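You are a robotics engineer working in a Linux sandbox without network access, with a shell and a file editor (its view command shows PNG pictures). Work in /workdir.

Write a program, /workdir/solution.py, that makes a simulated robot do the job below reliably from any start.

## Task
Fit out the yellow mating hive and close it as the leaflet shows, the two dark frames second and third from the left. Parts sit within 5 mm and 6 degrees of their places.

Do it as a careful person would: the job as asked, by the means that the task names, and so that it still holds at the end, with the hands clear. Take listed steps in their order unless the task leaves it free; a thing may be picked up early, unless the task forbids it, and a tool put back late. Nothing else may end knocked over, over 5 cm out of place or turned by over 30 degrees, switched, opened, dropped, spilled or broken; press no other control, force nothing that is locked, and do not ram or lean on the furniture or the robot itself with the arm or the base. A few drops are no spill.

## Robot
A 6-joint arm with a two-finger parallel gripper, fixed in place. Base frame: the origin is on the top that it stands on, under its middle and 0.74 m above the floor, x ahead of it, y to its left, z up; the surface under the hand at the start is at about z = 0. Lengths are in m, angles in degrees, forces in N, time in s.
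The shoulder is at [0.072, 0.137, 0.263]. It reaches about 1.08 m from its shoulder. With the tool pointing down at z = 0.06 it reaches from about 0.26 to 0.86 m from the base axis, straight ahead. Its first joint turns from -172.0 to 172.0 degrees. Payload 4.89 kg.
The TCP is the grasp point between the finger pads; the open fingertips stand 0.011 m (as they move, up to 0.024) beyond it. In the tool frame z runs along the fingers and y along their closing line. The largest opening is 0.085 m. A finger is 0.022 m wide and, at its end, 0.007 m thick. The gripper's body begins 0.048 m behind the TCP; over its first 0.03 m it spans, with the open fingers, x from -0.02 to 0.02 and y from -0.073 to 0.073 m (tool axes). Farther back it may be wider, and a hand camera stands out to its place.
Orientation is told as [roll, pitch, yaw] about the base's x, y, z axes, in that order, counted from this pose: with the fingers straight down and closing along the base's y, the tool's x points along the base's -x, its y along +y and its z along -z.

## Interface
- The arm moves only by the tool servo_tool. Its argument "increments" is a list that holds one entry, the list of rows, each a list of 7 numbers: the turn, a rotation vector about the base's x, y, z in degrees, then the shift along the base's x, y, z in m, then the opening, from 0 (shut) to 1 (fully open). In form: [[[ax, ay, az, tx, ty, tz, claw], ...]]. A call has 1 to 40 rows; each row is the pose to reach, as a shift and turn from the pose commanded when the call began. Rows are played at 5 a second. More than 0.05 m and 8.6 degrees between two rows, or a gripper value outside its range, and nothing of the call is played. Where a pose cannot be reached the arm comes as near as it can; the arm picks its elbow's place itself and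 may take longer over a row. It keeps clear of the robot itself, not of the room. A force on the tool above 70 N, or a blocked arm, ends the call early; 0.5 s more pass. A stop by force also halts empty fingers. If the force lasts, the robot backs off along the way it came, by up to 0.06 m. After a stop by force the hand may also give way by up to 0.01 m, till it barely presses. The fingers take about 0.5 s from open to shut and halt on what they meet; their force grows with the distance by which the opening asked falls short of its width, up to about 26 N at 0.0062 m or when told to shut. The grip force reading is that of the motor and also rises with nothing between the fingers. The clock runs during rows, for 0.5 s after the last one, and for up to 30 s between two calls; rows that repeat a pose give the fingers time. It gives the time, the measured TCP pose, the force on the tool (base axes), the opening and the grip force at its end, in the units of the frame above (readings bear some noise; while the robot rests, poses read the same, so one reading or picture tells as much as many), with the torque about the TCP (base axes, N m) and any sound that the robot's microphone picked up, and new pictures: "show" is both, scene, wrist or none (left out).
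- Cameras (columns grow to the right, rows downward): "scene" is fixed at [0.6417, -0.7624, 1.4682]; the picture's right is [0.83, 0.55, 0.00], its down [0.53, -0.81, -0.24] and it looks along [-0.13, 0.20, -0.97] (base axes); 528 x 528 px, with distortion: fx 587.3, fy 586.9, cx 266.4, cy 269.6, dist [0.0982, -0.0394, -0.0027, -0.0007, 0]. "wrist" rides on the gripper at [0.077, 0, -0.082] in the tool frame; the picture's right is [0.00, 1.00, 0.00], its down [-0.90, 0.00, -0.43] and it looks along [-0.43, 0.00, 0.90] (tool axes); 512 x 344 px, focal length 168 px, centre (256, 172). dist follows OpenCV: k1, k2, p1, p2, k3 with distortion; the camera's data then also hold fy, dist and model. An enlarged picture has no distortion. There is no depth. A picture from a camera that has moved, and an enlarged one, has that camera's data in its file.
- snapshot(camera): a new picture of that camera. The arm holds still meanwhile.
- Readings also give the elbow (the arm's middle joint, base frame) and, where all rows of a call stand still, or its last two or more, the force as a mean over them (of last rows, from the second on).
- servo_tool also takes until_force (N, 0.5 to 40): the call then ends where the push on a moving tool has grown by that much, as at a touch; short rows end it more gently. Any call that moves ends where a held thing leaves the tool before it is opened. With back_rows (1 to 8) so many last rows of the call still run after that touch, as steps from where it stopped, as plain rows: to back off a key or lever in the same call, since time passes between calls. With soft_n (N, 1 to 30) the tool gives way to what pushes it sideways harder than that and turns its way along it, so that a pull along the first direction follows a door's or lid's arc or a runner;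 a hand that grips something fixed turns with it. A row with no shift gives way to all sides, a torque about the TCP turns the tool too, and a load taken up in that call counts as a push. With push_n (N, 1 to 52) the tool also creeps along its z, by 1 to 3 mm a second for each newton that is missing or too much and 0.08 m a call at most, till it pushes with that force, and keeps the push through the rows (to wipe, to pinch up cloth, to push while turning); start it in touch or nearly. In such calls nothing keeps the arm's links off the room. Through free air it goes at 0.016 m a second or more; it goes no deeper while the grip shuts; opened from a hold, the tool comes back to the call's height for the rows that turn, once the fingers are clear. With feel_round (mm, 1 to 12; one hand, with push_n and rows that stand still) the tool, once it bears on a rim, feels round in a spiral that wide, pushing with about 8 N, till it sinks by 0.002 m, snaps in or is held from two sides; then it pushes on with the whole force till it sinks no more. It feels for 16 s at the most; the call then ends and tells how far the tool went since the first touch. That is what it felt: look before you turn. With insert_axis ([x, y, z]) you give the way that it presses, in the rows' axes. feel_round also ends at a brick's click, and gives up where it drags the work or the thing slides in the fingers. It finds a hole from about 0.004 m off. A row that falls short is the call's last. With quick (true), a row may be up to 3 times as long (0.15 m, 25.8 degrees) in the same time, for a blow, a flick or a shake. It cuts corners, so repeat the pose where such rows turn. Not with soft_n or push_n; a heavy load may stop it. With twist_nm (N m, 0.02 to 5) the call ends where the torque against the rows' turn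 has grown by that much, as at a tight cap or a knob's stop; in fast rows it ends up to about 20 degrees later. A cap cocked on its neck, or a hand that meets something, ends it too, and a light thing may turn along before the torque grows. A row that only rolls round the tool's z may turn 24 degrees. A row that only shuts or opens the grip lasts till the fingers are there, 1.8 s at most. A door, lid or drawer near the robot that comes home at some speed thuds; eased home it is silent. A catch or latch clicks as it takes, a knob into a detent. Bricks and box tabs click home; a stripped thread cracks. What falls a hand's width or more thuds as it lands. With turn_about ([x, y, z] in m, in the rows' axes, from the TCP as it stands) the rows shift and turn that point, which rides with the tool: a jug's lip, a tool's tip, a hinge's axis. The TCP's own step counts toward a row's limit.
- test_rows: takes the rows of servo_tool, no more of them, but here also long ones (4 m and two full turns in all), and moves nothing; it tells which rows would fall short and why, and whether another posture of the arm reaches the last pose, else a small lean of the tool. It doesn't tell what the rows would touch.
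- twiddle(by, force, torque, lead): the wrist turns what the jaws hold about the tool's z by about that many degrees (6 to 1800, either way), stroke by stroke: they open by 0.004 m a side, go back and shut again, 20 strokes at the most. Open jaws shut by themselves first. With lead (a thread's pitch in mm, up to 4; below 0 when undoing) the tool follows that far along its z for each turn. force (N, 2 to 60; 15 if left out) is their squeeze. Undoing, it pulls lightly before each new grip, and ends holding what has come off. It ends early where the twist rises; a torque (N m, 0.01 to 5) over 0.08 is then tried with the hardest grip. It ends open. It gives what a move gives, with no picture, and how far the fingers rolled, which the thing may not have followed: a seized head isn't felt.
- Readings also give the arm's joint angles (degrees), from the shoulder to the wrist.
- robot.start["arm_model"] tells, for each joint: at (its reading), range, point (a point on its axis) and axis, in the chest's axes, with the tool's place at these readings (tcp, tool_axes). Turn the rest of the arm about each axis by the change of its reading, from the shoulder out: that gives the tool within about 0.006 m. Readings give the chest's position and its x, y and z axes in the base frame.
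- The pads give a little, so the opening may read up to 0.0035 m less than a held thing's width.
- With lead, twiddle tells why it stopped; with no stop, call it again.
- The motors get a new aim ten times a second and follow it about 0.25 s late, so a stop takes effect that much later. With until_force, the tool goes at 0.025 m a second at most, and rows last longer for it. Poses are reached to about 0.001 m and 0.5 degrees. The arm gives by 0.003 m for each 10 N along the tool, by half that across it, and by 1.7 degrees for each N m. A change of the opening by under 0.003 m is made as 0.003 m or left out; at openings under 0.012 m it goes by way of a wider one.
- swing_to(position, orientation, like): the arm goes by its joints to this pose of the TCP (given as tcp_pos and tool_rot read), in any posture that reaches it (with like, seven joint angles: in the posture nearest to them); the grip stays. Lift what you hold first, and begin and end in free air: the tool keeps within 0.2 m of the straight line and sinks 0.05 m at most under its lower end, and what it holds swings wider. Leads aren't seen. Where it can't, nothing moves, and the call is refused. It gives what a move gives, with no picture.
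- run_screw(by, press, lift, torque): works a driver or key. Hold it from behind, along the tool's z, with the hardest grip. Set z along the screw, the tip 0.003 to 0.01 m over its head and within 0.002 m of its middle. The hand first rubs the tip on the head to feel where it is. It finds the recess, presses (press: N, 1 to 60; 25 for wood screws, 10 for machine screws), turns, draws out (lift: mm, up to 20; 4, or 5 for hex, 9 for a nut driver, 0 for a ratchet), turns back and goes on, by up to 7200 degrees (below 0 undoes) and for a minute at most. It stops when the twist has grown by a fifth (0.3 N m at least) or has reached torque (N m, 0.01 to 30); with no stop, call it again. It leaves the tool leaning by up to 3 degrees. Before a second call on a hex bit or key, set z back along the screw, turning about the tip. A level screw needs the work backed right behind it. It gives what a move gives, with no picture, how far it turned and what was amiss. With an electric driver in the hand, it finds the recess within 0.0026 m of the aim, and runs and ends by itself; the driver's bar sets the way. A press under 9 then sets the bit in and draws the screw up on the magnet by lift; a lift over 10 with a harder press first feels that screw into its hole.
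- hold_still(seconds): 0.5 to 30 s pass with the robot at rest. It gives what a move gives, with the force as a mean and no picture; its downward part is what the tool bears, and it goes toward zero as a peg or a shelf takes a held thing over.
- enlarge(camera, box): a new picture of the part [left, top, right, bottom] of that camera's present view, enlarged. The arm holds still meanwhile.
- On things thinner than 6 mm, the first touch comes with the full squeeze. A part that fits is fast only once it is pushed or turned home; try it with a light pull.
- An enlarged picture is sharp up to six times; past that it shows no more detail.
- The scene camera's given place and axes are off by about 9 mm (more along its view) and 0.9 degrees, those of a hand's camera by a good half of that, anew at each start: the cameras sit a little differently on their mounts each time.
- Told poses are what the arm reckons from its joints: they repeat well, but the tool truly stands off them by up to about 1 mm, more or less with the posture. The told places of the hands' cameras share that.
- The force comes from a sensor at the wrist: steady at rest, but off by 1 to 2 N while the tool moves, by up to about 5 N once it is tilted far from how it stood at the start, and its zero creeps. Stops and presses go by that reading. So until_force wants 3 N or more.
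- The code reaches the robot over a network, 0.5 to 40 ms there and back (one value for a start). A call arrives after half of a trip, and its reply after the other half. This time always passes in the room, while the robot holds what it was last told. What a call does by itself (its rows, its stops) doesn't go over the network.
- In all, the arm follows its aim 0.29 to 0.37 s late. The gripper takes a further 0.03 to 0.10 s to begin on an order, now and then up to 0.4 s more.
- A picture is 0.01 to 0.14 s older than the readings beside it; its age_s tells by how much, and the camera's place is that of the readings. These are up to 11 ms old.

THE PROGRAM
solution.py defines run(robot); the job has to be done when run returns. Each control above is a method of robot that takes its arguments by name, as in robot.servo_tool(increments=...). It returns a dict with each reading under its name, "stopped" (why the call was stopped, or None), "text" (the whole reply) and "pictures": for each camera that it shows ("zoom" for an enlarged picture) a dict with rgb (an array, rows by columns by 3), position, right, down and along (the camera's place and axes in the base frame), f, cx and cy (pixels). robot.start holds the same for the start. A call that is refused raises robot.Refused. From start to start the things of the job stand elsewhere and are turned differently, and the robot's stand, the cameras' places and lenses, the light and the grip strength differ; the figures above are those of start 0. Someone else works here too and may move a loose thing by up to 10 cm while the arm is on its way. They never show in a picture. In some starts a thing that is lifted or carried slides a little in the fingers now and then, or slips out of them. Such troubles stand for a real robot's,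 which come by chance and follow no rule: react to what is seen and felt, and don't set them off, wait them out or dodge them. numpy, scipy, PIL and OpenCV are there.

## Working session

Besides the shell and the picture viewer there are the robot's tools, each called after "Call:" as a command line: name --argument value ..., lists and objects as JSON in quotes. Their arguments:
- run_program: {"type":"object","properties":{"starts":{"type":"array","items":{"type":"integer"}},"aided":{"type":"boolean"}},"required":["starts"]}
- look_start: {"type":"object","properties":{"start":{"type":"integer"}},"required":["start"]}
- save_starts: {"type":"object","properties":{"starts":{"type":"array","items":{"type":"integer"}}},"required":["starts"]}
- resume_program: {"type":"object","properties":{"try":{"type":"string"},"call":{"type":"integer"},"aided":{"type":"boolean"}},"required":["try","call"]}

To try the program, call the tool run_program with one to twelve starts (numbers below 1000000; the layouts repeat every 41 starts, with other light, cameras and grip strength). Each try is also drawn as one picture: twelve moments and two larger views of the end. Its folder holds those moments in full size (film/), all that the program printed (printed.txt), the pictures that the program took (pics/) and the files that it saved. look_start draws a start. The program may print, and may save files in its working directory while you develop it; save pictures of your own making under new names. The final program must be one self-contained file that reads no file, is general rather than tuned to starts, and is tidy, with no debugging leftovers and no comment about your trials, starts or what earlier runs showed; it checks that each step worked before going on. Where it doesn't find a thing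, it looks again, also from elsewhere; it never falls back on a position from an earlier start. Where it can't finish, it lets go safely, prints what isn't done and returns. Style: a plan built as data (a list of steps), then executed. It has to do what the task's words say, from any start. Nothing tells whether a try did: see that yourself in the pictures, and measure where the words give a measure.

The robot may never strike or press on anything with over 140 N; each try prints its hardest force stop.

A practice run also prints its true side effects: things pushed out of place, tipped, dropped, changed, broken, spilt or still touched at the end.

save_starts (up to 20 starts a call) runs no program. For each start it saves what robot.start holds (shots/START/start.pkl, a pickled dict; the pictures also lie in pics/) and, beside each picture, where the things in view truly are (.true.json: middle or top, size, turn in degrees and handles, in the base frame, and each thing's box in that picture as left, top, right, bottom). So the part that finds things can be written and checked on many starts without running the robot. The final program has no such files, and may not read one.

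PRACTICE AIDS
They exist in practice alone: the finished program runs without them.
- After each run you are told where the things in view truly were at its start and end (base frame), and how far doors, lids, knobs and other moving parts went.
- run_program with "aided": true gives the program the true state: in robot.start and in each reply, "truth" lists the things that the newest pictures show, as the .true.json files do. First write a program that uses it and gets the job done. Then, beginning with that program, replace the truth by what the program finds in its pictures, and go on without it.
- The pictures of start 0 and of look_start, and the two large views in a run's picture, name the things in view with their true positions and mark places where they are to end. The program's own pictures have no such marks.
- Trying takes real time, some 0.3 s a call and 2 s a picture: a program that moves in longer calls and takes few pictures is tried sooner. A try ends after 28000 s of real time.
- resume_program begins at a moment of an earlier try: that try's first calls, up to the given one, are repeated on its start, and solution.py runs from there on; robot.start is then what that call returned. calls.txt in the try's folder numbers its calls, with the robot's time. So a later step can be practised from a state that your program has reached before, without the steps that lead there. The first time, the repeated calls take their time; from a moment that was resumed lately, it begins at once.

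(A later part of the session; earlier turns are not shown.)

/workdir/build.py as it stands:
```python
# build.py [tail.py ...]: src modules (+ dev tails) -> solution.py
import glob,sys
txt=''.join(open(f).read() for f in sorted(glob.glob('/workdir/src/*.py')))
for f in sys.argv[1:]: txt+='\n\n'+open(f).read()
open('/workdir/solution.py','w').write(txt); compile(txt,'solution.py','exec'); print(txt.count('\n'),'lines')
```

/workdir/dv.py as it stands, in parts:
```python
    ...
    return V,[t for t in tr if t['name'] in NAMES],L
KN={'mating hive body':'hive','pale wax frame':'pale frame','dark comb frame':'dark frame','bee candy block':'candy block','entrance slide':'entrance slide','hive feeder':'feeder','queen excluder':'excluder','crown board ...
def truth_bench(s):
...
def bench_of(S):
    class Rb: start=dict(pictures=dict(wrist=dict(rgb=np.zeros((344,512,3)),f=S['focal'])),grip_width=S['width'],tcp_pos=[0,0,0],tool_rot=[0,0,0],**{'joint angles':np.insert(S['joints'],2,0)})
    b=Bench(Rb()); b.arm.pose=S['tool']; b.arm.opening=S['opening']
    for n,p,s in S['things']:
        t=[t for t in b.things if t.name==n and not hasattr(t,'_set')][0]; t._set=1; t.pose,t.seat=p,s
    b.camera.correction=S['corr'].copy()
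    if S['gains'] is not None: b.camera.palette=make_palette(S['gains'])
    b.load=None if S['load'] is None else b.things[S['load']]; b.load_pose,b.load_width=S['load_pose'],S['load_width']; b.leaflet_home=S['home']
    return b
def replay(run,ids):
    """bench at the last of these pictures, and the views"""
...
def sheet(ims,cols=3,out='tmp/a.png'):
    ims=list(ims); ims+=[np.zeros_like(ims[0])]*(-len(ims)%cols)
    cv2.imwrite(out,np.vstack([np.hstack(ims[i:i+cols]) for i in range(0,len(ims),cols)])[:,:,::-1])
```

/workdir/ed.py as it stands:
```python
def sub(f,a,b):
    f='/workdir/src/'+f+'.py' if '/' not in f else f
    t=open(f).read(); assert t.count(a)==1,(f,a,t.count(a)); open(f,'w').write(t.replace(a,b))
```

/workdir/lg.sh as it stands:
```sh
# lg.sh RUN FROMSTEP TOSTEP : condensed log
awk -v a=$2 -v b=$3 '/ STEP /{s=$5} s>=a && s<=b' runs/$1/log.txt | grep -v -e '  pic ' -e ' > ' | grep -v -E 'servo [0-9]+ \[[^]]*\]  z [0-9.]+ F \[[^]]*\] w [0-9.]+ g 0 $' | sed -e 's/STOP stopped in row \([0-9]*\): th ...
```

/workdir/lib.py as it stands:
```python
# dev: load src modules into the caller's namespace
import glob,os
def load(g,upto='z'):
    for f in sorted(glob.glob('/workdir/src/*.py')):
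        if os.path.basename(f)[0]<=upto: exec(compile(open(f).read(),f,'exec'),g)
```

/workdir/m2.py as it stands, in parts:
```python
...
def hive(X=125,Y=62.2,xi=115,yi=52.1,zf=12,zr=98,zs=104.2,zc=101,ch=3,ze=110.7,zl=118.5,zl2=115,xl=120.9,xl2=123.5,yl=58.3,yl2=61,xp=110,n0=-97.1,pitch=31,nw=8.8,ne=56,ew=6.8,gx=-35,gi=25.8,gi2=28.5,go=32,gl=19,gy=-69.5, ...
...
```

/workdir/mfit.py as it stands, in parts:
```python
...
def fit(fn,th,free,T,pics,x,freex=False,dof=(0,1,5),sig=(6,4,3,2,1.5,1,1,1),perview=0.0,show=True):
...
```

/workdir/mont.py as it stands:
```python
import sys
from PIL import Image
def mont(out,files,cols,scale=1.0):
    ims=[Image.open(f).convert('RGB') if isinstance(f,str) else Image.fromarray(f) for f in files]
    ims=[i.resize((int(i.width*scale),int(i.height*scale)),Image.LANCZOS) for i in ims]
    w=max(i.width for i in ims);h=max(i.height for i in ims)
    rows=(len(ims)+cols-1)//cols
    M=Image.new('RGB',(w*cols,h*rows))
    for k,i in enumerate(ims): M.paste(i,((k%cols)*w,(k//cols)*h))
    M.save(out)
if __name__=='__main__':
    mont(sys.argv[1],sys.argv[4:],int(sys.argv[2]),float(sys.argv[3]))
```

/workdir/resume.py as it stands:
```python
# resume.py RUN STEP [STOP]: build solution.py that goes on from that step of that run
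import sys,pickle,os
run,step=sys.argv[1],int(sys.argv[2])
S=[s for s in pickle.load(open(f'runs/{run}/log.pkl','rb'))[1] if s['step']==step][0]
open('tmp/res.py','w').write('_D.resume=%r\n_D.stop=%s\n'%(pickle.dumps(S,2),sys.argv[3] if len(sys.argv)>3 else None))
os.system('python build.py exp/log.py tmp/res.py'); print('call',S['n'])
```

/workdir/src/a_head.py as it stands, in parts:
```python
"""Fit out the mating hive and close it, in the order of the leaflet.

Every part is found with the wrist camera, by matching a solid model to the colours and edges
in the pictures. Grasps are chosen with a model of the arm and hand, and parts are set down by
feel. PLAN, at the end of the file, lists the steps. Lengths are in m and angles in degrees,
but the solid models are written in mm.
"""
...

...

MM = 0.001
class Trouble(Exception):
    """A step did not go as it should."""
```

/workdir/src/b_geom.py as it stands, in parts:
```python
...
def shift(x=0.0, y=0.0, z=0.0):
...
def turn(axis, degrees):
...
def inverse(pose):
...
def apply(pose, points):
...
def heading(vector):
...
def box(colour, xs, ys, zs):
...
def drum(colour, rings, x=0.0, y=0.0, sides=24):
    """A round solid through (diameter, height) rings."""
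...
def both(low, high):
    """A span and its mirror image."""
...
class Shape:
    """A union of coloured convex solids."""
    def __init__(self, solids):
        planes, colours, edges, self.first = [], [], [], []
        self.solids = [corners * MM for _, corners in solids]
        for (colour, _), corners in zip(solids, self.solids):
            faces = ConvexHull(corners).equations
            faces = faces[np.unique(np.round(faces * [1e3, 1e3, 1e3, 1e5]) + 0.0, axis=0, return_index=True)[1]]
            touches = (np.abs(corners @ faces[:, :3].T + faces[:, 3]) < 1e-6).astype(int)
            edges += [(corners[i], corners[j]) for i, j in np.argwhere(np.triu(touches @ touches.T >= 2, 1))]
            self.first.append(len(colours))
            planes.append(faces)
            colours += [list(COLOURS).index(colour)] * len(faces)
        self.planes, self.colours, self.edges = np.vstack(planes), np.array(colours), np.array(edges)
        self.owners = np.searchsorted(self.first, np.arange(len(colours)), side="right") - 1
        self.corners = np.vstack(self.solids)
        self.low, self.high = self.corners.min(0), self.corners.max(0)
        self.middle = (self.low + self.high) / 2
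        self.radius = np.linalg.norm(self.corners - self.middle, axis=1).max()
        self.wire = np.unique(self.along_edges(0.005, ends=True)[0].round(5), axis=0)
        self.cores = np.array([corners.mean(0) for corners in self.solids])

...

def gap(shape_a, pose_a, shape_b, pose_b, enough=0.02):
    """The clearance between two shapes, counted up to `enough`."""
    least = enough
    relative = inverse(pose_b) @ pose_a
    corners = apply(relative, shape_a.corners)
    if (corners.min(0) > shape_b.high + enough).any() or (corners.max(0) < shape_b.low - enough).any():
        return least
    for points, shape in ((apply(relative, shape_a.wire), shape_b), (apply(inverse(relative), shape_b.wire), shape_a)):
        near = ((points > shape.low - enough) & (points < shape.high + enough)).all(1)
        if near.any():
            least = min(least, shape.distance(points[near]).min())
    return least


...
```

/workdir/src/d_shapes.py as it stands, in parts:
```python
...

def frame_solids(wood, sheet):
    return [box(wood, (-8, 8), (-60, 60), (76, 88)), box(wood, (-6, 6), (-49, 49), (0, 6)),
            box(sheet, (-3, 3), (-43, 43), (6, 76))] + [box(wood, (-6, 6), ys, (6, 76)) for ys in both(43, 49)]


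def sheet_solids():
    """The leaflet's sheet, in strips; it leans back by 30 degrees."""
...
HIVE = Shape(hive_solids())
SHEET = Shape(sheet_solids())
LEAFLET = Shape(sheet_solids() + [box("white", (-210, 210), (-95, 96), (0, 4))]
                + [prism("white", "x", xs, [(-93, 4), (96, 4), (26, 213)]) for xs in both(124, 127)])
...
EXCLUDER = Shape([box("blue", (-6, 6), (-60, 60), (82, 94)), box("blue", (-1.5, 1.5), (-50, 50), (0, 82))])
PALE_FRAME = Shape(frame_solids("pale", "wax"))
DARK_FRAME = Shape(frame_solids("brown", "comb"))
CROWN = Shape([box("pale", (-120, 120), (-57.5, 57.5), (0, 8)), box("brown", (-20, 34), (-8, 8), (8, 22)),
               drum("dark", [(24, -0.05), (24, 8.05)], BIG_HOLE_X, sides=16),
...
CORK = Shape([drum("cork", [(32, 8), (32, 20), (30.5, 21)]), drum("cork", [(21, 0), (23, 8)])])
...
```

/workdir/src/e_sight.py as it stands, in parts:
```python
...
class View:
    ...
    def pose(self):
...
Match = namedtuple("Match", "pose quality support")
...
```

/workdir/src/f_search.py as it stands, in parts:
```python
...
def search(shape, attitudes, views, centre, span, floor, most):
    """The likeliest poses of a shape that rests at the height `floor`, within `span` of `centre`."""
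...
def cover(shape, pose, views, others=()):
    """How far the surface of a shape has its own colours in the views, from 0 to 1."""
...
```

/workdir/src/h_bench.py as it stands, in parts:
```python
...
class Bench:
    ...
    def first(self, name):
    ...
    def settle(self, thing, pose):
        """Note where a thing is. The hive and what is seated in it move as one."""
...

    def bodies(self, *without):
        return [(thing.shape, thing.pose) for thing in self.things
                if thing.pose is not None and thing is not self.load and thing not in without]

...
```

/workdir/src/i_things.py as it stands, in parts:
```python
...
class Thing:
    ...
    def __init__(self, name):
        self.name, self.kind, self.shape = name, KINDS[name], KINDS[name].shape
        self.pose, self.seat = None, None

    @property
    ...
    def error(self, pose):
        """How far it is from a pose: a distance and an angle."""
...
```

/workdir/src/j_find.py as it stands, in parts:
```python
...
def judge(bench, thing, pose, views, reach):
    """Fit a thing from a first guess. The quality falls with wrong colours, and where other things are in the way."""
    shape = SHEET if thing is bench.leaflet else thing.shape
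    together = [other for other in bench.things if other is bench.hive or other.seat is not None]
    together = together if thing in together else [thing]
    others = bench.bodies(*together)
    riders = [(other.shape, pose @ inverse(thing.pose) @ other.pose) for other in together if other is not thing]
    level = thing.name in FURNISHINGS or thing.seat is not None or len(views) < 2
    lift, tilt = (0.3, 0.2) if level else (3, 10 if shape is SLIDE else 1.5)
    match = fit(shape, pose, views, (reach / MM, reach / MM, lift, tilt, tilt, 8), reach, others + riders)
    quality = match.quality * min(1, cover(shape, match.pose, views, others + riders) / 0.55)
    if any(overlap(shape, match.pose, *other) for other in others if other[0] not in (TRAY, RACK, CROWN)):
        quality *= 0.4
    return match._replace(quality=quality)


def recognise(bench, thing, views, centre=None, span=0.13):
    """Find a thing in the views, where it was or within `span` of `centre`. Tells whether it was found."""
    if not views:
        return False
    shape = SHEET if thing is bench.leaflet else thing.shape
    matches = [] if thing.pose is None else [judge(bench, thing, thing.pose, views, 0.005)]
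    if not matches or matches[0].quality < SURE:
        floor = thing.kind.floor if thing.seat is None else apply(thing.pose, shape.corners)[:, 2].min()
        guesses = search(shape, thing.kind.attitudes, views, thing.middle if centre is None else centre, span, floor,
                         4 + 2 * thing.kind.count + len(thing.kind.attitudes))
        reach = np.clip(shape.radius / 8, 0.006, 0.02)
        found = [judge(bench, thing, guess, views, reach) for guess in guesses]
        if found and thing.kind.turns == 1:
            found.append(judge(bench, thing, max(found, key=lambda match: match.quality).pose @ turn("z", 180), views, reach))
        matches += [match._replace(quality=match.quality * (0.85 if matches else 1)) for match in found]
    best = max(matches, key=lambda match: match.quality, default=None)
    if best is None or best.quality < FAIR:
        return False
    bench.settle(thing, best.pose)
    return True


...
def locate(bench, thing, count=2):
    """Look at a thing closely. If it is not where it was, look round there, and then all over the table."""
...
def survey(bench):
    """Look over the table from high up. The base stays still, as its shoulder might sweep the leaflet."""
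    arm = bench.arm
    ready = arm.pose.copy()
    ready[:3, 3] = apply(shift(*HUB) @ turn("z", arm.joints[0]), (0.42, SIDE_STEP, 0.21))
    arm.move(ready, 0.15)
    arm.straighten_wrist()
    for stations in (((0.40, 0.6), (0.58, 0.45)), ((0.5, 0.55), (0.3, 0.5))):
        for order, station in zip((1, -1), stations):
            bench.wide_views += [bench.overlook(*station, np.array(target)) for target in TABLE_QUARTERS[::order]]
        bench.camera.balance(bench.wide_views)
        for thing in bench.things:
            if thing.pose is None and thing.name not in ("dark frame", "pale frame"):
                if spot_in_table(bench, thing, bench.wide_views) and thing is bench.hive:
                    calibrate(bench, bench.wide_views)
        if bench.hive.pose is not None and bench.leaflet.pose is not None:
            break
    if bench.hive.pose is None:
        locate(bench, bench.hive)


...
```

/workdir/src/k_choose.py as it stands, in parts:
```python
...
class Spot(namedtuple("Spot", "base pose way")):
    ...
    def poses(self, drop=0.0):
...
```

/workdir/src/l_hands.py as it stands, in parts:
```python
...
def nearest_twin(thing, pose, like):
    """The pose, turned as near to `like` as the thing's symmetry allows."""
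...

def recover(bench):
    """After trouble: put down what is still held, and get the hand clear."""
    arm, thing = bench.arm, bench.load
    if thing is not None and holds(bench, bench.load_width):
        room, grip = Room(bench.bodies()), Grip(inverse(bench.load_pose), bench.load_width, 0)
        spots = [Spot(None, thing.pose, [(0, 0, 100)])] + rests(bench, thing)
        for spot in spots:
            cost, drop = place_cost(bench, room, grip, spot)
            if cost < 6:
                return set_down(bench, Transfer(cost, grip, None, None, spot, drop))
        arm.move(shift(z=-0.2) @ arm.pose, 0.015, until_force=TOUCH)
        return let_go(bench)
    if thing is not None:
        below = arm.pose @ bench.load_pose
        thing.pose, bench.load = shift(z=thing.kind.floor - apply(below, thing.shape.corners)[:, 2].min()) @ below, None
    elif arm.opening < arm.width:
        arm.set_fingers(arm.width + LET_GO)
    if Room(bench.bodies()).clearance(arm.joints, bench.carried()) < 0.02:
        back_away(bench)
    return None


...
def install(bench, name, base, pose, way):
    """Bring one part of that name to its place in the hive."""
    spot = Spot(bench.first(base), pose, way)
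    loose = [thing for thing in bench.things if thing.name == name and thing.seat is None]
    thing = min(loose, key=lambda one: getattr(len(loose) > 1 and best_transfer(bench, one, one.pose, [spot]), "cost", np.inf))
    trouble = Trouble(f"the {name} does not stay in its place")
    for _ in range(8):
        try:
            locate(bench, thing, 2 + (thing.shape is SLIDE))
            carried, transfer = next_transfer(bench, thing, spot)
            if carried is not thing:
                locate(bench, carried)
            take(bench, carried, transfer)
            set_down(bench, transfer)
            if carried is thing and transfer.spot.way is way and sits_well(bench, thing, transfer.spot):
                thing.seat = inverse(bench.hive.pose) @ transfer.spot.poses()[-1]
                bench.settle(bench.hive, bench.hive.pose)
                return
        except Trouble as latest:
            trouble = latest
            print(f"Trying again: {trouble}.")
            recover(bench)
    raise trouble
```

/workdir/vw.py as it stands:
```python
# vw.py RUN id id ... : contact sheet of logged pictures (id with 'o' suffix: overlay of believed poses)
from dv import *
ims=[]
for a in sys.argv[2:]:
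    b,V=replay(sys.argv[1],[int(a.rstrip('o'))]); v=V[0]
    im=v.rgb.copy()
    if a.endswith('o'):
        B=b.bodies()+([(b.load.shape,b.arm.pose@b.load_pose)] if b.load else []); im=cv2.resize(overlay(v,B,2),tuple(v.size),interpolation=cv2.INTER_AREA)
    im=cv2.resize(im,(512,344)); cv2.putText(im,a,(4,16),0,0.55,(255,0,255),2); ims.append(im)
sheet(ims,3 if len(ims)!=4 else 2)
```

```bash
cd /workdir && python - <<'E'
from ed import sub
sub('b_geom','''        self.solids = [corners * MM for _, corners in solids]
''','''        self.parts, self.solids = solids, [corners * MM for _, corners in solids]
''')
sub('b_geom','''def gap(shape_a''','''def joined(bodies):
    """One shape made of several (shape, pose) bodies."""
    return Shape([(colour, apply(pose, corners * MM) / MM) for shape, pose in bodies for colour, corners in shape.parts])


def gap(shape_a''')
sub('d_shapes','''def frame_solids(wood, sheet):
    return [box(wood, (-8, 8), (-60, 60), (76, 88)), box(wood, (-6, 6), (-49, 49), (0, 6)),
            box(sheet, (-3, 3), (-43, 43), (6, 76))] + [box(wood, (-6, 6), ys, (6, 76)) for ys in both(43, 49)]


''','')
sub('d_shapes','''PALE_FRAME = Shape(frame_solids("pale", "wax"))
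DARK_FRAME = Shape(frame_solids("brown", "comb"))
''','''PALE_FRAME = Shape([box("pale", (-8, 8), (-60, 60), (76, 88)), box("pale", (-6, 6), (-49, 49), (0, 6)),
                    box("wax", (-3, 3), (-43, 43), (6, 76))] + [box("pale", (-6, 6), ys, (6, 76)) for ys in both(43, 49)])
DARK_FRAME = Shape([box("brown", (-8, 8), (-60, 60), (76, 88)), box("comb", (-6, 6), (-49, 49), (0, 76))])
''')
sub('i_things','''        self.pose, self.seat = None, None
''','''        self.looks = SHEET if self.shape is LEAFLET else self.shape
        self.pose, self.seat = None, None
''')
sub('h_bench','''    def bodies(self, *without):''','''    def seat(self, thing):
        """Count a part as belonging to the hive from now on."""
        thing.seat = inverse(self.hive.pose) @ thing.pose
        self.hive.looks = joined([(self.hive.looks, np.eye(4)), (thing.shape, thing.seat)])

    def bodies(self, *without):''')
sub('j_find','''    shape = SHEET if thing is bench.leaflet else thing.shape
    together = [other''','''    shape = thing.looks
    together = [other''')
sub('j_find','''for other in together if other is not thing]''','''for other in together
              if thing is not other and thing is not bench.hive]''')
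sub('j_find','''    shape = SHEET if thing is bench.leaflet else thing.shape
    matches''','''    shape = thing.looks
    matches''')
sub('l_hands','''                thing.seat = inverse(bench.hive.pose) @ transfer.spot.poses()[-1]
                bench.settle(bench.hive, bench.hive.pose)
                return
''','''                return bench.seat(thing)
''')
sub('l_hands','''            locate(bench, bench.hive)
        better''','''            raise Trouble(f"the {spot.base.name} is not where it was")
        better''')
sub('l_hands','''            recover(bench)
''','''            recover(bench)
            locate(bench, bench.hive)
''')
sub('l_hands','''            return True
        if not last:''','''            found = inverse(spot.poses()[-1]) @ nearest_twin(thing, match.pose, spot.poses()[-1])
            thing.pose = spot.poses()[-1] @ shift(*found[:2, 3]) @ turn("z", heading(found[:3, 0]))
            return True
        if not last:''')
t=open('exp/log.py').read()
t=t.replace("        b.camera.correction=S['corr']","        b.hive.looks=joined([(HIVE,np.eye(4))]+[(t.shape,t.seat) for t in b.things if t.seat is not None])\n        b.camera.correction=S['corr']")
open('exp/log.py','w').write(t)
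t=open('dv.py').read()
t=t.replace("    b.camera.correction=S['corr'].copy()","    b.hive.looks=joined([(HIVE,np.eye(4))]+[(t.shape,t.seat) for t in b.things if t.seat is not None])\n    b.camera.correction=S['corr'].copy()")
open('dv.py','w').write(t)
E
python - <<'E'
from dv import *
for ids in ([96,97],[90,91],[84,85],[72,73]):
    b,V=replay('013_start24',ids); t0=time.time(); m=judge(b,b.hive,b.hive.pose,V,0.005); print(ids,round(m.quality,2),m.support,apply(m.pose,HIVE.middle)*1e3,heading(m.pose[:3,0]),time.time()-t0)
for ids in ([51,52],[56,57,58],[69,70]):
    b,V=replay('013_start24',ids)
    for t in b.things:
        if t.name=='dark frame' and t.seat is None: m=judge(b,t,t.pose,V,0.005); print(ids,round(m.quality,2),m.support,apply(m.pose,t.shape.middle)*1e3,cover(t.shape,m.pose,V,b.bodies(t)))
E
python resume.py 013_start24 13
```

```text
[96, 97] 0.25 919 [611.486  40.523  60.401] 145.38460484408512 1.2156291007995605
[90, 91] 0.28 1937 [611.392  39.607  60.392] 145.3817035819255 1.0884323120117188
[84, 85] 0.3 1774 [610.986  39.755  60.323] 145.3773668010183 1.2073323726654053
[72, 73] 0.34 1525 [610.988  40.015  60.508] 145.39131042682934 0.6527314186096191
[51, 52] 0.29 47 [386.11  -79.807  56.71 ] 0.6223583275079727
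[51, 52] 0.36 376 [ 292.031 -183.928   59.514] 0.5856018213252795
[56, 57, 58] 0.29 125 [385.475 -81.891  58.392] 0.6336554991947093
[56, 57, 58] 0.3 536 [ 292.257 -183.294   59.185] 0.5044964676776521
[69, 70] 0.34 400 [383.306 -84.388  59.624] 0.6582677455481004
1652 lines
call 251
```

```bash
cd /workdir && python - <<'E'
from ed import sub
sub('e_sight','''    return (weights * at).sum(1) / (weights.sum(1) + 1e-9), weights.max(1)
''','''    light = np.clip((profile[:, 14 - reach:15 + reach].max((1, 2)) - 45) / 70, 0.08, 1)
    return (weights * at).sum(1) / (weights.sum(1) + 1e-9), weights.max(1), light
''')
sub('e_sight','''    """Along each normal: how far off an edge between the expected colours lies, and how sure that is."""''',
'''    """Along each normal: how far off an edge between the expected colours lies, how sure that is, and how well lit."""''')
sub('e_sight','offsets, sure = seek_edges','offsets, sure, light = seek_edges')
sub('e_sight','-moved / spread ** 2, [np.zeros(0)]','-moved / spread ** 2, [np.zeros((0, 2))]')
sub('e_sight','scores.append(sure[colours[:, 0] != colours[:, 1]])','scores.append(np.column_stack([sure * light, light])[colours[:, 0] != colours[:, 1]])')
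sub('e_sight','''    scores = np.concatenate(scores)
    return Match(pose, scores.sum() / (len(scores) + 5), len(scores))''','''    found, expected = np.vstack(scores).sum(0)
    return Match(pose, found / (expected + 5), expected)''')
E
cat > t12.py <<'E'
# t12.py RUN [name]: true against false match quality over the logged recognise calls
from dv import *
run=sys.argv[1]; RN={v:k for k,v in KN.items()}; res={}
for l in open(f'runs/{run}/log.txt'):
    m=re.search(r'recognise (.*?) (\[.*?\])',l)
    if not m or m[1] not in RN or (len(sys.argv)>2 and m[1] not in sys.argv[2:]): continue
    ids=eval(m[2])
    if not ids or len(ids)>5 or ids[0]>97: continue
    b,V=replay(run,ids); ts=[t for t in b.things if t.name==m[1] and t.pose is not None]
    pos=np.array(eval(re.search(r'\] (\[[-\d ]*\]) err',l)[1].replace(' ',',')))*1e-3
    if not ts: continue
    t=min(ts,key=lambda t:np.linalg.norm(t.middle-pos))
    if np.linalg.norm(t.middle-pos)>0.02: continue
    q=judge(b,t,t.pose,V,0.005)
    G=search(t.looks,t.kind.attitudes,V,t.middle,0.13,t.kind.floor,4)+[t.pose@turn('z',180)]*(t.kind.turns==1)
    F=[judge(b,t,g,V,np.clip(t.shape.radius/8,0.006,0.02)) for g in G]
    t.pose=q.pose
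    f=max([x.quality for x in F if t.error(x.pose)[0]>0.005 or t.error(x.pose)[1]>10]+[0])
    res.setdefault(m[1],[]).append('%.2f/%.2f'%(q.quality,f))
for k,v in res.items(): print(k,*v)
E
python t12.py 013_start24
```

```text
hive 0.39/0.26 0.55/0.40 0.55/0.49 0.54/0.18 0.57/0.22 0.45/0.22 0.42/0.15 0.43/0.07 0.38/0.11 0.36/0.08 0.35/0.07 0.34/0.07 0.34/0.13
crown board 0.64/0.49 0.66/0.57 0.65/0.51
feeder 0.64/0.09 0.72/0.13 0.71/0.13
candy block 0.80/0.62 0.68/0.46 0.48/0.03 0.65/0.38 0.68/0.33 0.79/0.00
queen cage 0.69/0.07
entrance slide 0.68/0.31 0.62/0.43 0.64/0.26
cork 0.66/0.00
roof 0.69/0.23
excluder 0.70/0.00 0.71/0.01 0.77/0.00
dark frame 0.43/0.09 0.34/0.18 0.35/0.09 0.32/0.16 0.40/0.05 0.56/0.14 0.45/0.05 0.58/0.07
pale frame 0.53/0.20 0.64/0.18 0.47/0.17 0.63/0.18 0.47/0.07 0.63/0.01
```

```bash
cd /workdir && python resume.py 013_start24 13
```

```text
1653 lines
call 251
```

Call:
resume_program --try "013_start24" --call 251 --aided true

```text
start 24: the program ran to its end; ended at 1489 s after 343 calls; force stops 0; side effects: none; picture: runs/014_start24/film.png
truly, at the start (base frame, m): mating hive body middle [0.612, 0.039, 0.059], turned 145.0 degrees; pale wax frame middle [0.261, -0.217, 0.06], turned 47.0 degrees; dark comb frame middle [0.383, -0.085, 0.06], turned 47.0 degrees; dark comb frame middle [0.292, -0.184, 0.06], turned 47.0 degrees; pale wax frame middle [0.353, -0.118, 0.06], turned 47.0 degrees; pale wax frame middle [0.413, -0.052, 0.06], turned 47.0 degrees; bee candy block middle [0.829, 0.321, 0.053], turned -39.0 degrees; bee candy block middle [0.706, 0.313, 0.053], turned -159.0 degrees; entrance slide middle [0.855, 0.281, 0.032], turned 39.0 degrees; hive feeder middle [0.689, 0.24, 0.056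], turned 39.0 degrees; queen excluder middle [0.322, -0.151, 0.057], turned 47.0 degrees; crown board middle [0.917, 0.184, 0.019], turned -156.0 degrees; queen cage middle [0.78, 0.399, 0.037], turned -156.0 degrees; feed hole cork middle [0.832, 0.404, 0.019], turned -47.0 degrees; hive roof middle [0.444, -0.266, 0.039], turned 46.0 degrees
truly, at the end (base frame, m): mating hive body middle [0.611, 0.039, 0.059], turned 145.0 degrees; pale wax frame middle [0.68, -0.032, 0.068], turned 145.0 degrees; dark comb frame middle [0.63, 0.005, 0.068], turned 146.0 degrees; dark comb frame middle [0.655, -0.014, 0.068], turned 145.0 degrees; pale wax frame middle [0.605, 0.022, 0.068], turned 145.0 degrees; pale wax frame middle [0.579, 0.04, 0.068], turned 145.0 degrees; entrance slide middle [0.674, 0.068, 0.039], turned 145.0 degrees; queen excluder middle [0.555, 0.056, 0.065], turned 145.0 degrees; crown board middle [0.601, 0.023, 0.124], turned 145.0 degrees; queen cage middle [0.78, 0.399, 0.037], turned -156.0 degrees; feed hole cork middle [0.528, 0.075, 0.124], turned -133.0 degrees; hive roof middle [0.444, -0.266, 0.039], turned 46.0 degrees
Trying again: the cork was not found.
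Trying again: the cork was not found.
Trying again: the cork was not found.
Trying again: the cork was not found.
Trying again: the cork was not found.
Trying again: the cork was not found.
Trying again: the cork was not found.
Stopped: the cork was not found. Not done: put the cork in the big hole; hang the queen cage in the small hole; put the roof on.
calls 594 pics 158 robot s 1489 real s 1318
```

```bash
cd /workdir && bash lg.sh 014_start24 13 14 | head -44; python vw.py 014_start24 3 5 6o 7 9o 10 11o 12o 13o
```

```text
 251 0 509 STEP 13 lay the crown board on, its big hole over the feeder
 255 648 515 recognise crown board [0, 1] True q [0.70] [917 185 19] err[0.3 1.1 0.0] dyaw 0.1 tilt 0.1/0.0 0s
 255 648 515 transfer crown board to hive final cost 0.1 lean 0,0 width 16.0 open 40.0 rise 60 drop 0 grip [2.0 0.0 35.7] 0s
 257 653 519 recognise crown board [2] True q [0.64] [916 185 19] err[-1.2 1.0 -0.0] dyaw 0.0 tilt 0.1/0.0 0s
 258 657 522 servo 17 [-2 -0 -65] u4.0 z 43.9 F [1.4 -0.6 0.1] w 39.5 g 0 
 259 659 523 servo 3 [0 0 0] z 44.0 F [0.9 -0.3 -0.2] w 16.0 g 41 
 260 662 527 servo 15 [0 0 60] u12 z 103.8 F [0.7 0.1 -1.5] w 16.0 g 42 
 261 668 534 servo 24 [-395 -274 129] z 233.1 F [0.9 -0.3 -1.1] w 16.0 g 42 
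 263 668 535 load crown board [3, 4] q [0.56 0.56] moved [0.5 0.5 0.3] [0.0 -0.2 -0.0] err[-0.2 2.0 0.0] dyaw -0.3 tilt 0.5/0.0
 263 668 543 recognise hive [3, 4] True q [0.34 0.13 0.04 0.02] [612 40 60] err[0.6 1.5 1.4] dyaw 0.4 tilt 0.1/0.0 8s
 264 678 554 servo 9 [80 115 -60] z 172.8 F [0.1 0.3 -1.7] w 16.0 g 42 
 265 681 557 servo 10 [-0 0 -19] u4.0 z 154.3 F [0.6 0.0 -0.7] w 16.0 g 42 
 266 683 561 servo 9 [-0 -0 -9] u4.0 z 148.4 F [0.7 0.4 0.6] w 16.0 g 42 TOUCH8
 268 688 565 servo 15 [-0 0 65] u8 z 213.2 F [-0.2 0.0 -0.3] w 22.5 g 0 
 269 688 565 sits_well crown board True q [0.59] off [0.2] 0.1 err[-0.1 1.9 -1.0] dyaw 0.3 tilt 0.1/0.0
 269 688 566 STEP 14 put the cork in the big hole
 273 696 573 recognise cork [6, 7] True q [0.58] [832 405 17] err[-0.2 1.1 -1.5] dyaw 0.0 tilt 1.2/0.0 0s
 273 696 575 transfer cork to crown board final cost 1.0 lean 1,0 width 32.0 open 56.0 rise 30 drop 2 grip [-0.0 0.0 33.7] 2s
 276 704 581 recognise cork [8] True q [0.54] [831 405 18] err[-0.8 0.5 -1.5] dyaw 0.0 tilt 1.3/0.0 0s
 277 708 584 servo 17 [-2 -1 -65] u4.0 z 40.6 F [-0.2 0.8 -0.7] w 56.0 g 0 
 278 710 586 servo 3 [0 0 0] z 40.9 F [0.0 1.0 0.2] w 32.0 g 42 
 279 712 589 servo 8 [0 0 30] u12 z 71.1 F [0.6 -0.5 -0.7] w 32.0 g 42 
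 280 718 595 servo 23 [-305 -329 93] z 163.3 F [0.8 -0.4 -1.2] w 32.0 g 42 
 282 718 597 load cork [9, 10] q [0.39 0.35] moved [1.3 -0.3 0.2] [-0.3 0.4 -0.0] err[-0.7 1.4 -1.1] dyaw 0.0 tilt 0.7/1.0
 282 718 597 recognise crown board [9, 10] True q [0.51] [602 25 123] err[0.7 2.1 -0.6] dyaw 0.4 tilt 0.2/0.0 0s
 283 721 601 servo 7 [2 -1 -9] u4.0 z 153.6 F [0.1 -0.4 0.4] w 32.0 g 42 
 284 722 603 servo 6 [-1 0 -6] u4.0 z 148.4 F [-0.1 -1.0 0.6] w 32.0 g 42 
 286 728 607 servo 15 [0 1 65] u8 z 213.6 F [-0.5 -0.4 -0.4] w 38.5 g 0 
 292 740 618 recognise crown board [12, 13] True q [0.23 0.46 0.23 0.22] [601 25 123] err[0.2 1.9 -1.1] dyaw -179.7 tilt 0.4/0.0 1s
 292 740 618 sits_well cork False q [0.00] off [1.5] 0.1 err[146.5 -102.4 -0.5] dyaw 0.0 tilt 0.3/0.0
 296 747 625 recognise cork [14, 15] False q [0.00 0.00 0.00 0.00] [674 -27 123] err[146.5 -102.4 -0.5] dyaw 0.0 tilt 0.3/0.0 0s
 302 760 637 recognise cork [16, 17, 18] False q [0.00 0.24 0.04 0.00] [674 -27 123] err[146.5 -102.4 -0.5] dyaw 0.0 tilt 0.3/0.0 1s
 308 772 650 recognise cork [19, 20, 21] False q [0.00 0.19 0.18 0.17] [674 -27 123] err[146.5 -102.4 -0.5] dyaw 0.0 tilt 0.3/0.0 2s
 317 792 671 recognise cork [22, 23, 24, 25] True q [0.00 0.31 0.28 0.17] [671 80 10] err[143.5 4.9 -113.8] dyaw 0.0 tilt 0.3/0.0 4s
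 327 818 695 recognise cork [26, 27, 28, 29] False q [0.07 0.07 0.06 0.06] [671 80 10] err[143.5 4.9 -113.8] dyaw 0.0 tilt 0.3/0.0 1s
 327 818 695 TROUBLE the cork was not found
 332 828 713 recognise hive [30, 31] True q [0.32 0.32 0.18 0.18] [591 9 60] err[-20.0 -29.7 1.1] dyaw -179.6 tilt 0.3/0.0 9s
 336 844 726 recognise cork [32, 33] False q [0.05 0.12 0.11 0.10] [671 80 10] err[143.5 4.9 -113.8] dyaw 0.0 tilt 0.3/0.0 1s
 343 857 739 recognise cork [34, 35, 36] False q [0.09 0.14 0.12 0.11] [671 80 10] err[143.5 4.9 -113.8] dyaw 0.0 tilt 0.3/0.0 1s
 349 869 751 recognise cork [37, 38, 39] True q [0.26 0.28 0.26 0.15] [672 77 4] err[143.9 2.4 -119.8] dyaw 0.0 tilt 0.8/0.0 2s
 355 883 763 recognise cork [40, 41, 42] False q [0.09 0.10 0.07 0.07] [672 77 4] err[143.9 2.4 -119.8] dyaw 0.0 tilt 0.8/0.0 1s
 364 905 787 recognise cork [43, 44, 45, 46] True q [0.16 0.31 0.16 0.16] [652 91 15] err[124.4 16.2 -109.5] dyaw 0.0 tilt 1.7/0.0 5s
 372 926 804 recognise cork [47, 48, 49, 50] False q [0.07 0.08 0.06 0.06] [652 91 15] err[124.4 16.2 -109.5] dyaw 0.0 tilt 1.7/0.0 1s
 372 926 804 TROUBLE the cork was not found
```

View /workdir/tmp/a.png

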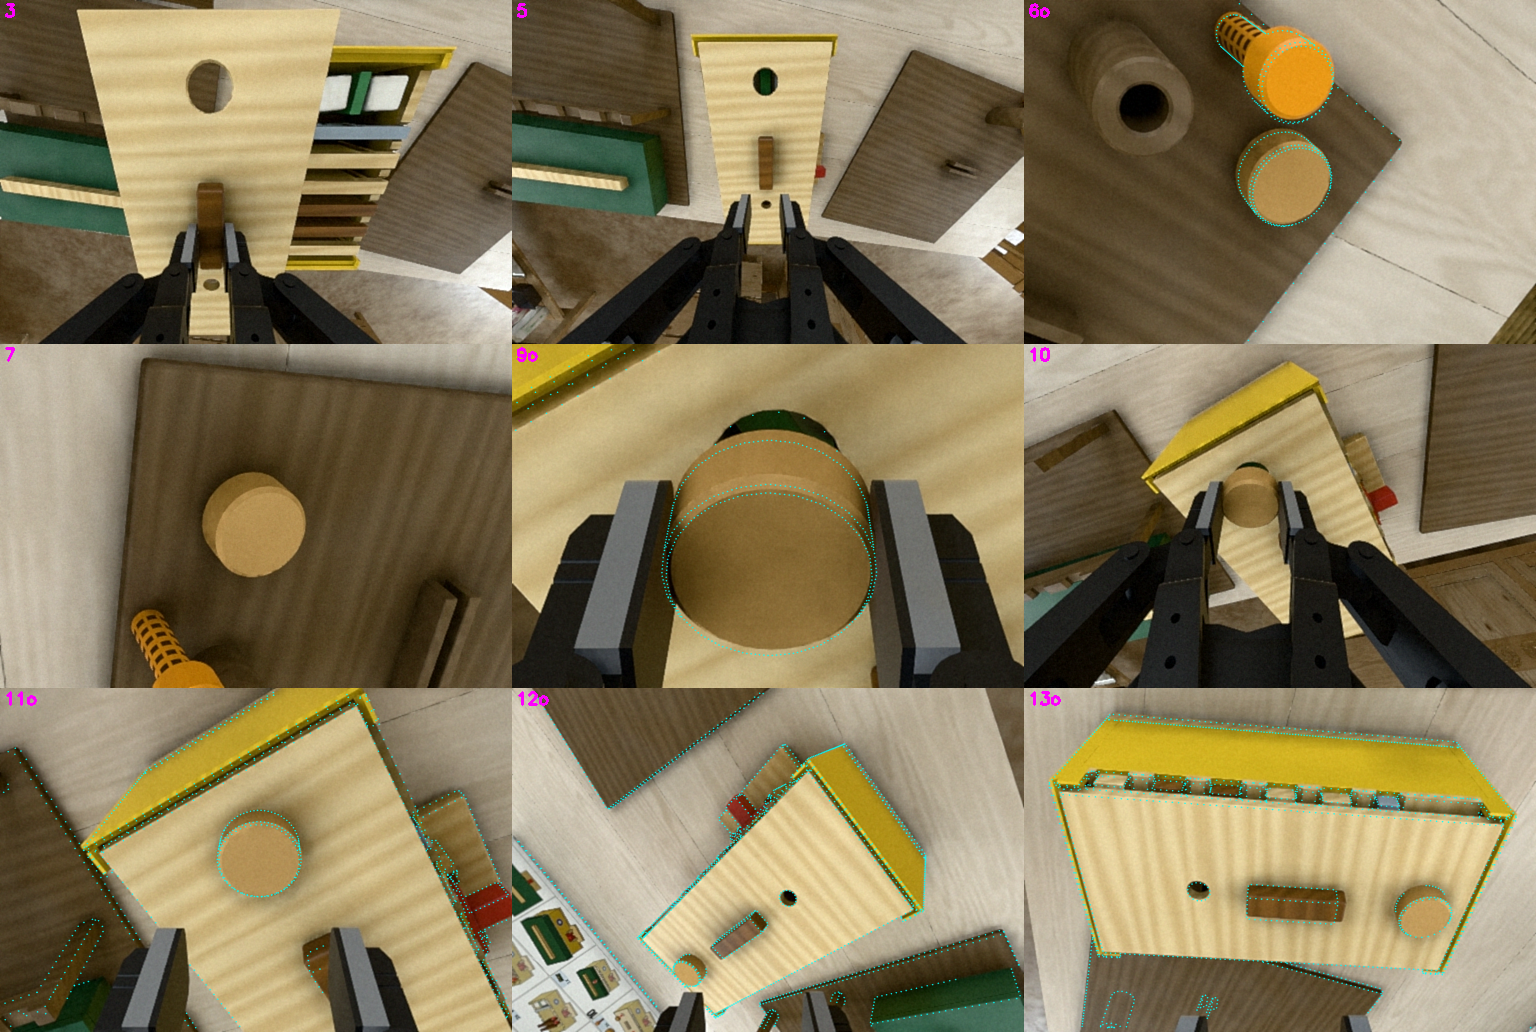

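```bash
cd /workdir && cat mfit.py | head -40; python - <<'E'
from dv import *
b,V=replay('014_start24',[11]); print(V[0].truth['cork'],V[0].truth['queen cage'],V[0].truth['roof'],V[0].truth['candy block'][0],V[0].truth['crown board'])
t=b.first('cork')
for ids in ([11],[12],[13],[11,12,13]):
    b,V=replay('014_start24',ids); t=b.first('cork'); m=fit(CORK,t.pose,V,(4,4,3,1,1,1),0.004,b.bodies(t)); print(ids,m.quality,m.support,cover(CORK,m.pose,V,b.bodies(t)),judge(b,t,t.pose,V,0.004).quality)
b,V=replay('014_start24',[9]); im=V[0].rgb
b,W=replay('014_start24',[8]); 
sheet([cv2.resize(x,(768,516),interpolation=cv2.INTER_CUBIC) for x in (im,W[0].rgb)],2)
E
```

```text
# dev: parametric model measurement
import numpy as np, pickle, cv2
COLOUR_NAMES=['yellow','pale','wood','green','pine','red','orange','white','cork','brown','blue','dark','black','wax','table','navy','hole']
exec(open('/workdir/src/a_head.py').read()); exec(open('/workdir/src/b_geom.py').read())
from dev import camR,corr,proj,frame
def truthpose(L,name,k=0):
    o,R=frame(L,name,k); T=np.eye(4); T[:3,:3]=R; T[:3,3]=o; return T
def samples(sh,T,p,x,px=5):
    c,R=corr(p,x); o=apply(inverse(T),c); dist=np.linalg.norm(o-sh.middle)
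    sp=px*dist/p['f']
    start,run=sh.edges[:,0],sh.edges[:,1]-sh.edges[:,0]
    counts=np.maximum(1,np.round(np.linalg.norm(run,axis=1)/sp)).astype(int)
    e=np.repeat(np.arange(len(run)),counts); s=np.concatenate([(np.arange(n)+.5)/n for n in counts])
    P=start[e]+run[e]*s[:,None]; t=unit(run[e])
    uv=proj(p,x,apply(T,P)); h,w=p['rgb'].shape[:2]
    ok=(uv[:,0]>4)&(uv[:,0]<w-5)&(uv[:,1]>4)&(uv[:,1]<h-5)
    P,t,e,s=P[ok],t[ok],e[ok],s[ok]
    if not len(P): return None
    ray=P-o; d=np.linalg.norm(ray,axis=1); side=unit(np.cross(ray,t))
    res=[]
    for sg in (-1,1):
        r,f=sh.cast(o,unit(ray+sg*side*0.00008))
        adj=np.isfinite(r)&(np.abs(np.einsum('ij,ij->i',P,sh.planes[f,:3])+sh.planes[f,3])<2e-5)&(np.abs(r-d)<0.002)
        res.append((adj,r>d,f,np.isfinite(r)))
    (a1,b1,f1,h1),(a2,b2,f2,h2)=res
    ok=(a1|a2)&(a1|b1)&(a2|b2)
    same=h1&h2&(sh.colours[f1]==sh.colours[f2])&(np.einsum('ij,ij->i',sh.planes[f1,:3],sh.planes[f2,:3])>0.88)
    ok&=~same
    P,side,e,s=P[ok],side[ok],e[ok],s[ok]
    if not len(P): return None
    uv=proj(p,x,apply(T,P)); tv=unit(proj(p,x,apply(T,P+t[ok]*1e-4))-uv); n=np.column_stack([-tv[:,1],tv[:,0]])
    return e,s,uv,n
def peaks(p,uv,n,W):
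    im=cv2.GaussianBlur(p['rgb'].astype(np.float32),(0,0),0.7)
    ts=np.arange(-W-1,W+1.01,0.5); tv=np.column_stack([n[:,1],-n[:,0]]); C=0
    for a in (-2,-1,0,1,2):
        Q=(uv[:,None]+ts[None,:,None]*n[:,None]+a*tv[:,None]).astype(np.float32)
        C=C+cv2.remap(im,Q[...,0],Q[...,1],cv2.INTER_CUBIC,borderMode=cv2.BORDER_REPLICATE)/5
    G=np.linalg.norm(C[:,2:]-C[:,:-2],axis=2); a,b,c=G[:,:-2],G[:,1:-1],G[:,2:]
    pk=(b>a)&(b>=c)&(b>2.5); off=ts[2:-2]+0.25*(a-c)/np.minimum(a-2*b+c,-1e-6)
[{'name': 'feed hole cork', 'centre': [0.528, 0.075, 0.124], 'size': [0.032, 0.032, 0.021], 'yaw': -133.0, 'tilt': 0, 'foot_top_z': [0.114, 0.135], 'n': 287}] [{'name': 'queen cage', 'centre': [0.78, 0.399, 0.037], 'size': [0.022, 0.022, 0.058], 'yaw': -156.0, 'tilt': 0, 'foot_top_z': [0.008, 0.066], 'n': 287}] [{'name': 'hive roof', 'centre': [0.444, -0.266, 0.039], 'size': [0.268, 0.143, 0.062], 'yaw': 46.0, 'tilt': 0, 'foot_top_z': [0.008, 0.07], 'n': 287}] {'name': 'bee candy block', 'centre': [0.511, 0.054, 0.063], 'size': [0.029, 0.034, 0.09], 'yaw': -30.0, 'tilt': 0, 'foot_top_z': [0.018, 0.108], 'n': 287} [{'name': 'crown board', 'centre': [0.601, 0.023, 0.124], 'size': [0.24, 0.115, 0.022], 'yaw': 145.0, 'tilt': 0, 'foot_top_z': [0.113, 0.135], 'n': 287}]
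[11] 0.41135294857453597 55.97324275970459 0.8815274408570042 0.41127057002756384
[12] 0.6215057546757073 27.0 0.7658534658940759 0.6240465946777944
[13] 0.5263798907444701 26.0 0.8523290189337139 0.4941556926510417
[11, 12, 13] 0.48568009359265235 157.83833646774292 0.8432282843782668 0.49923783488896323
```

View /workdir/tmp/a.png

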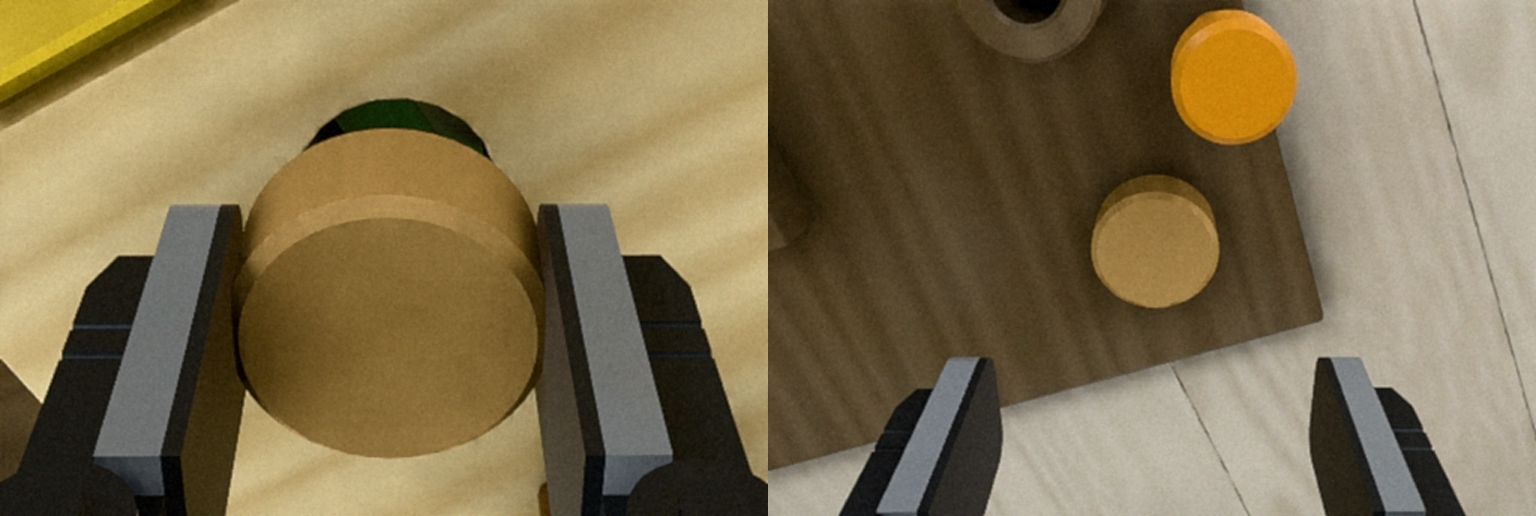

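```bash
cd /workdir && python - <<'E'
from dv import *
res=[]
sets=[replay('014_start24',ids) for ids in ([9],[6,7,8],[11,12,13])]
for z0,c,ch in itertools.product((5,6,7,8),(1,1.5,2),(1,1.5,2)):
    S=Shape([drum("cork", [(32, z0), (32, 21-ch), (32-2*c, 21)]), drum("cork", [(21, 0), (23, z0)])]); q=[]
    for b,V in sets:
        t=b.first('cork'); P=b.arm.pose@b.load_pose if b.load else t.pose
        for v in V: v.foreground=[f for f in v.foreground if f[0] is not CORK]
        m=fit(S,P,V,(2,2,1,.5,.5,1),0.002,b.bodies(t)); q.append(m.quality)
    res.append((sum(q),z0,c,ch,np.round(q,2)))
for r in sorted(res,key=lambda r:-r[0])[:6]: print(r)
res=[]
b,V=replay('014_start24',[6,8]); t=b.first('queen cage')
for z0,c,d in itertools.product((40,42,44,46),(0.75,1.5),(11,12,13)):
    S=Shape([drum("orange", [(22, z0), (22, 58-c), (22-2*c, 58)]), drum("orange", [(d, 0), (d, z0)], sides=16)])
    m=fit(S,t.pose,V,(2,2,1,.5,.5,1),0.002,b.bodies(t)); res.append((round(m.quality,3),z0,c,d))
print(sorted(res)[::-1][:6])
E
```

```text
(np.float64(1.5861454951406433), 5, 1, 1, array([0.47, 0.56, 0.55]))
(np.float64(1.5782011566488356), 6, 1, 2, array([0.5 , 0.56, 0.52]))
(np.float64(1.5709236469250436), 6, 1, 1.5, array([0.48, 0.56, 0.53]))
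(np.float64(1.5705318463065556), 5, 1.5, 1, array([0.46, 0.56, 0.55]))
(np.float64(1.5692537288588426), 6, 1, 1, array([0.47, 0.56, 0.54]))
(np.float64(1.5685531718535723), 6, 1.5, 1, array([0.47, 0.56, 0.54]))
[(np.float64(0.566), 44, 1.5, 12), (np.float64(0.553), 42, 1.5, 12), (np.float64(0.547), 40, 1.5, 12), (np.float64(0.545), 44, 0.75, 12), (np.float64(0.542), 44, 1.5, 11), (np.float64(0.532), 42, 0.75, 12)]
```

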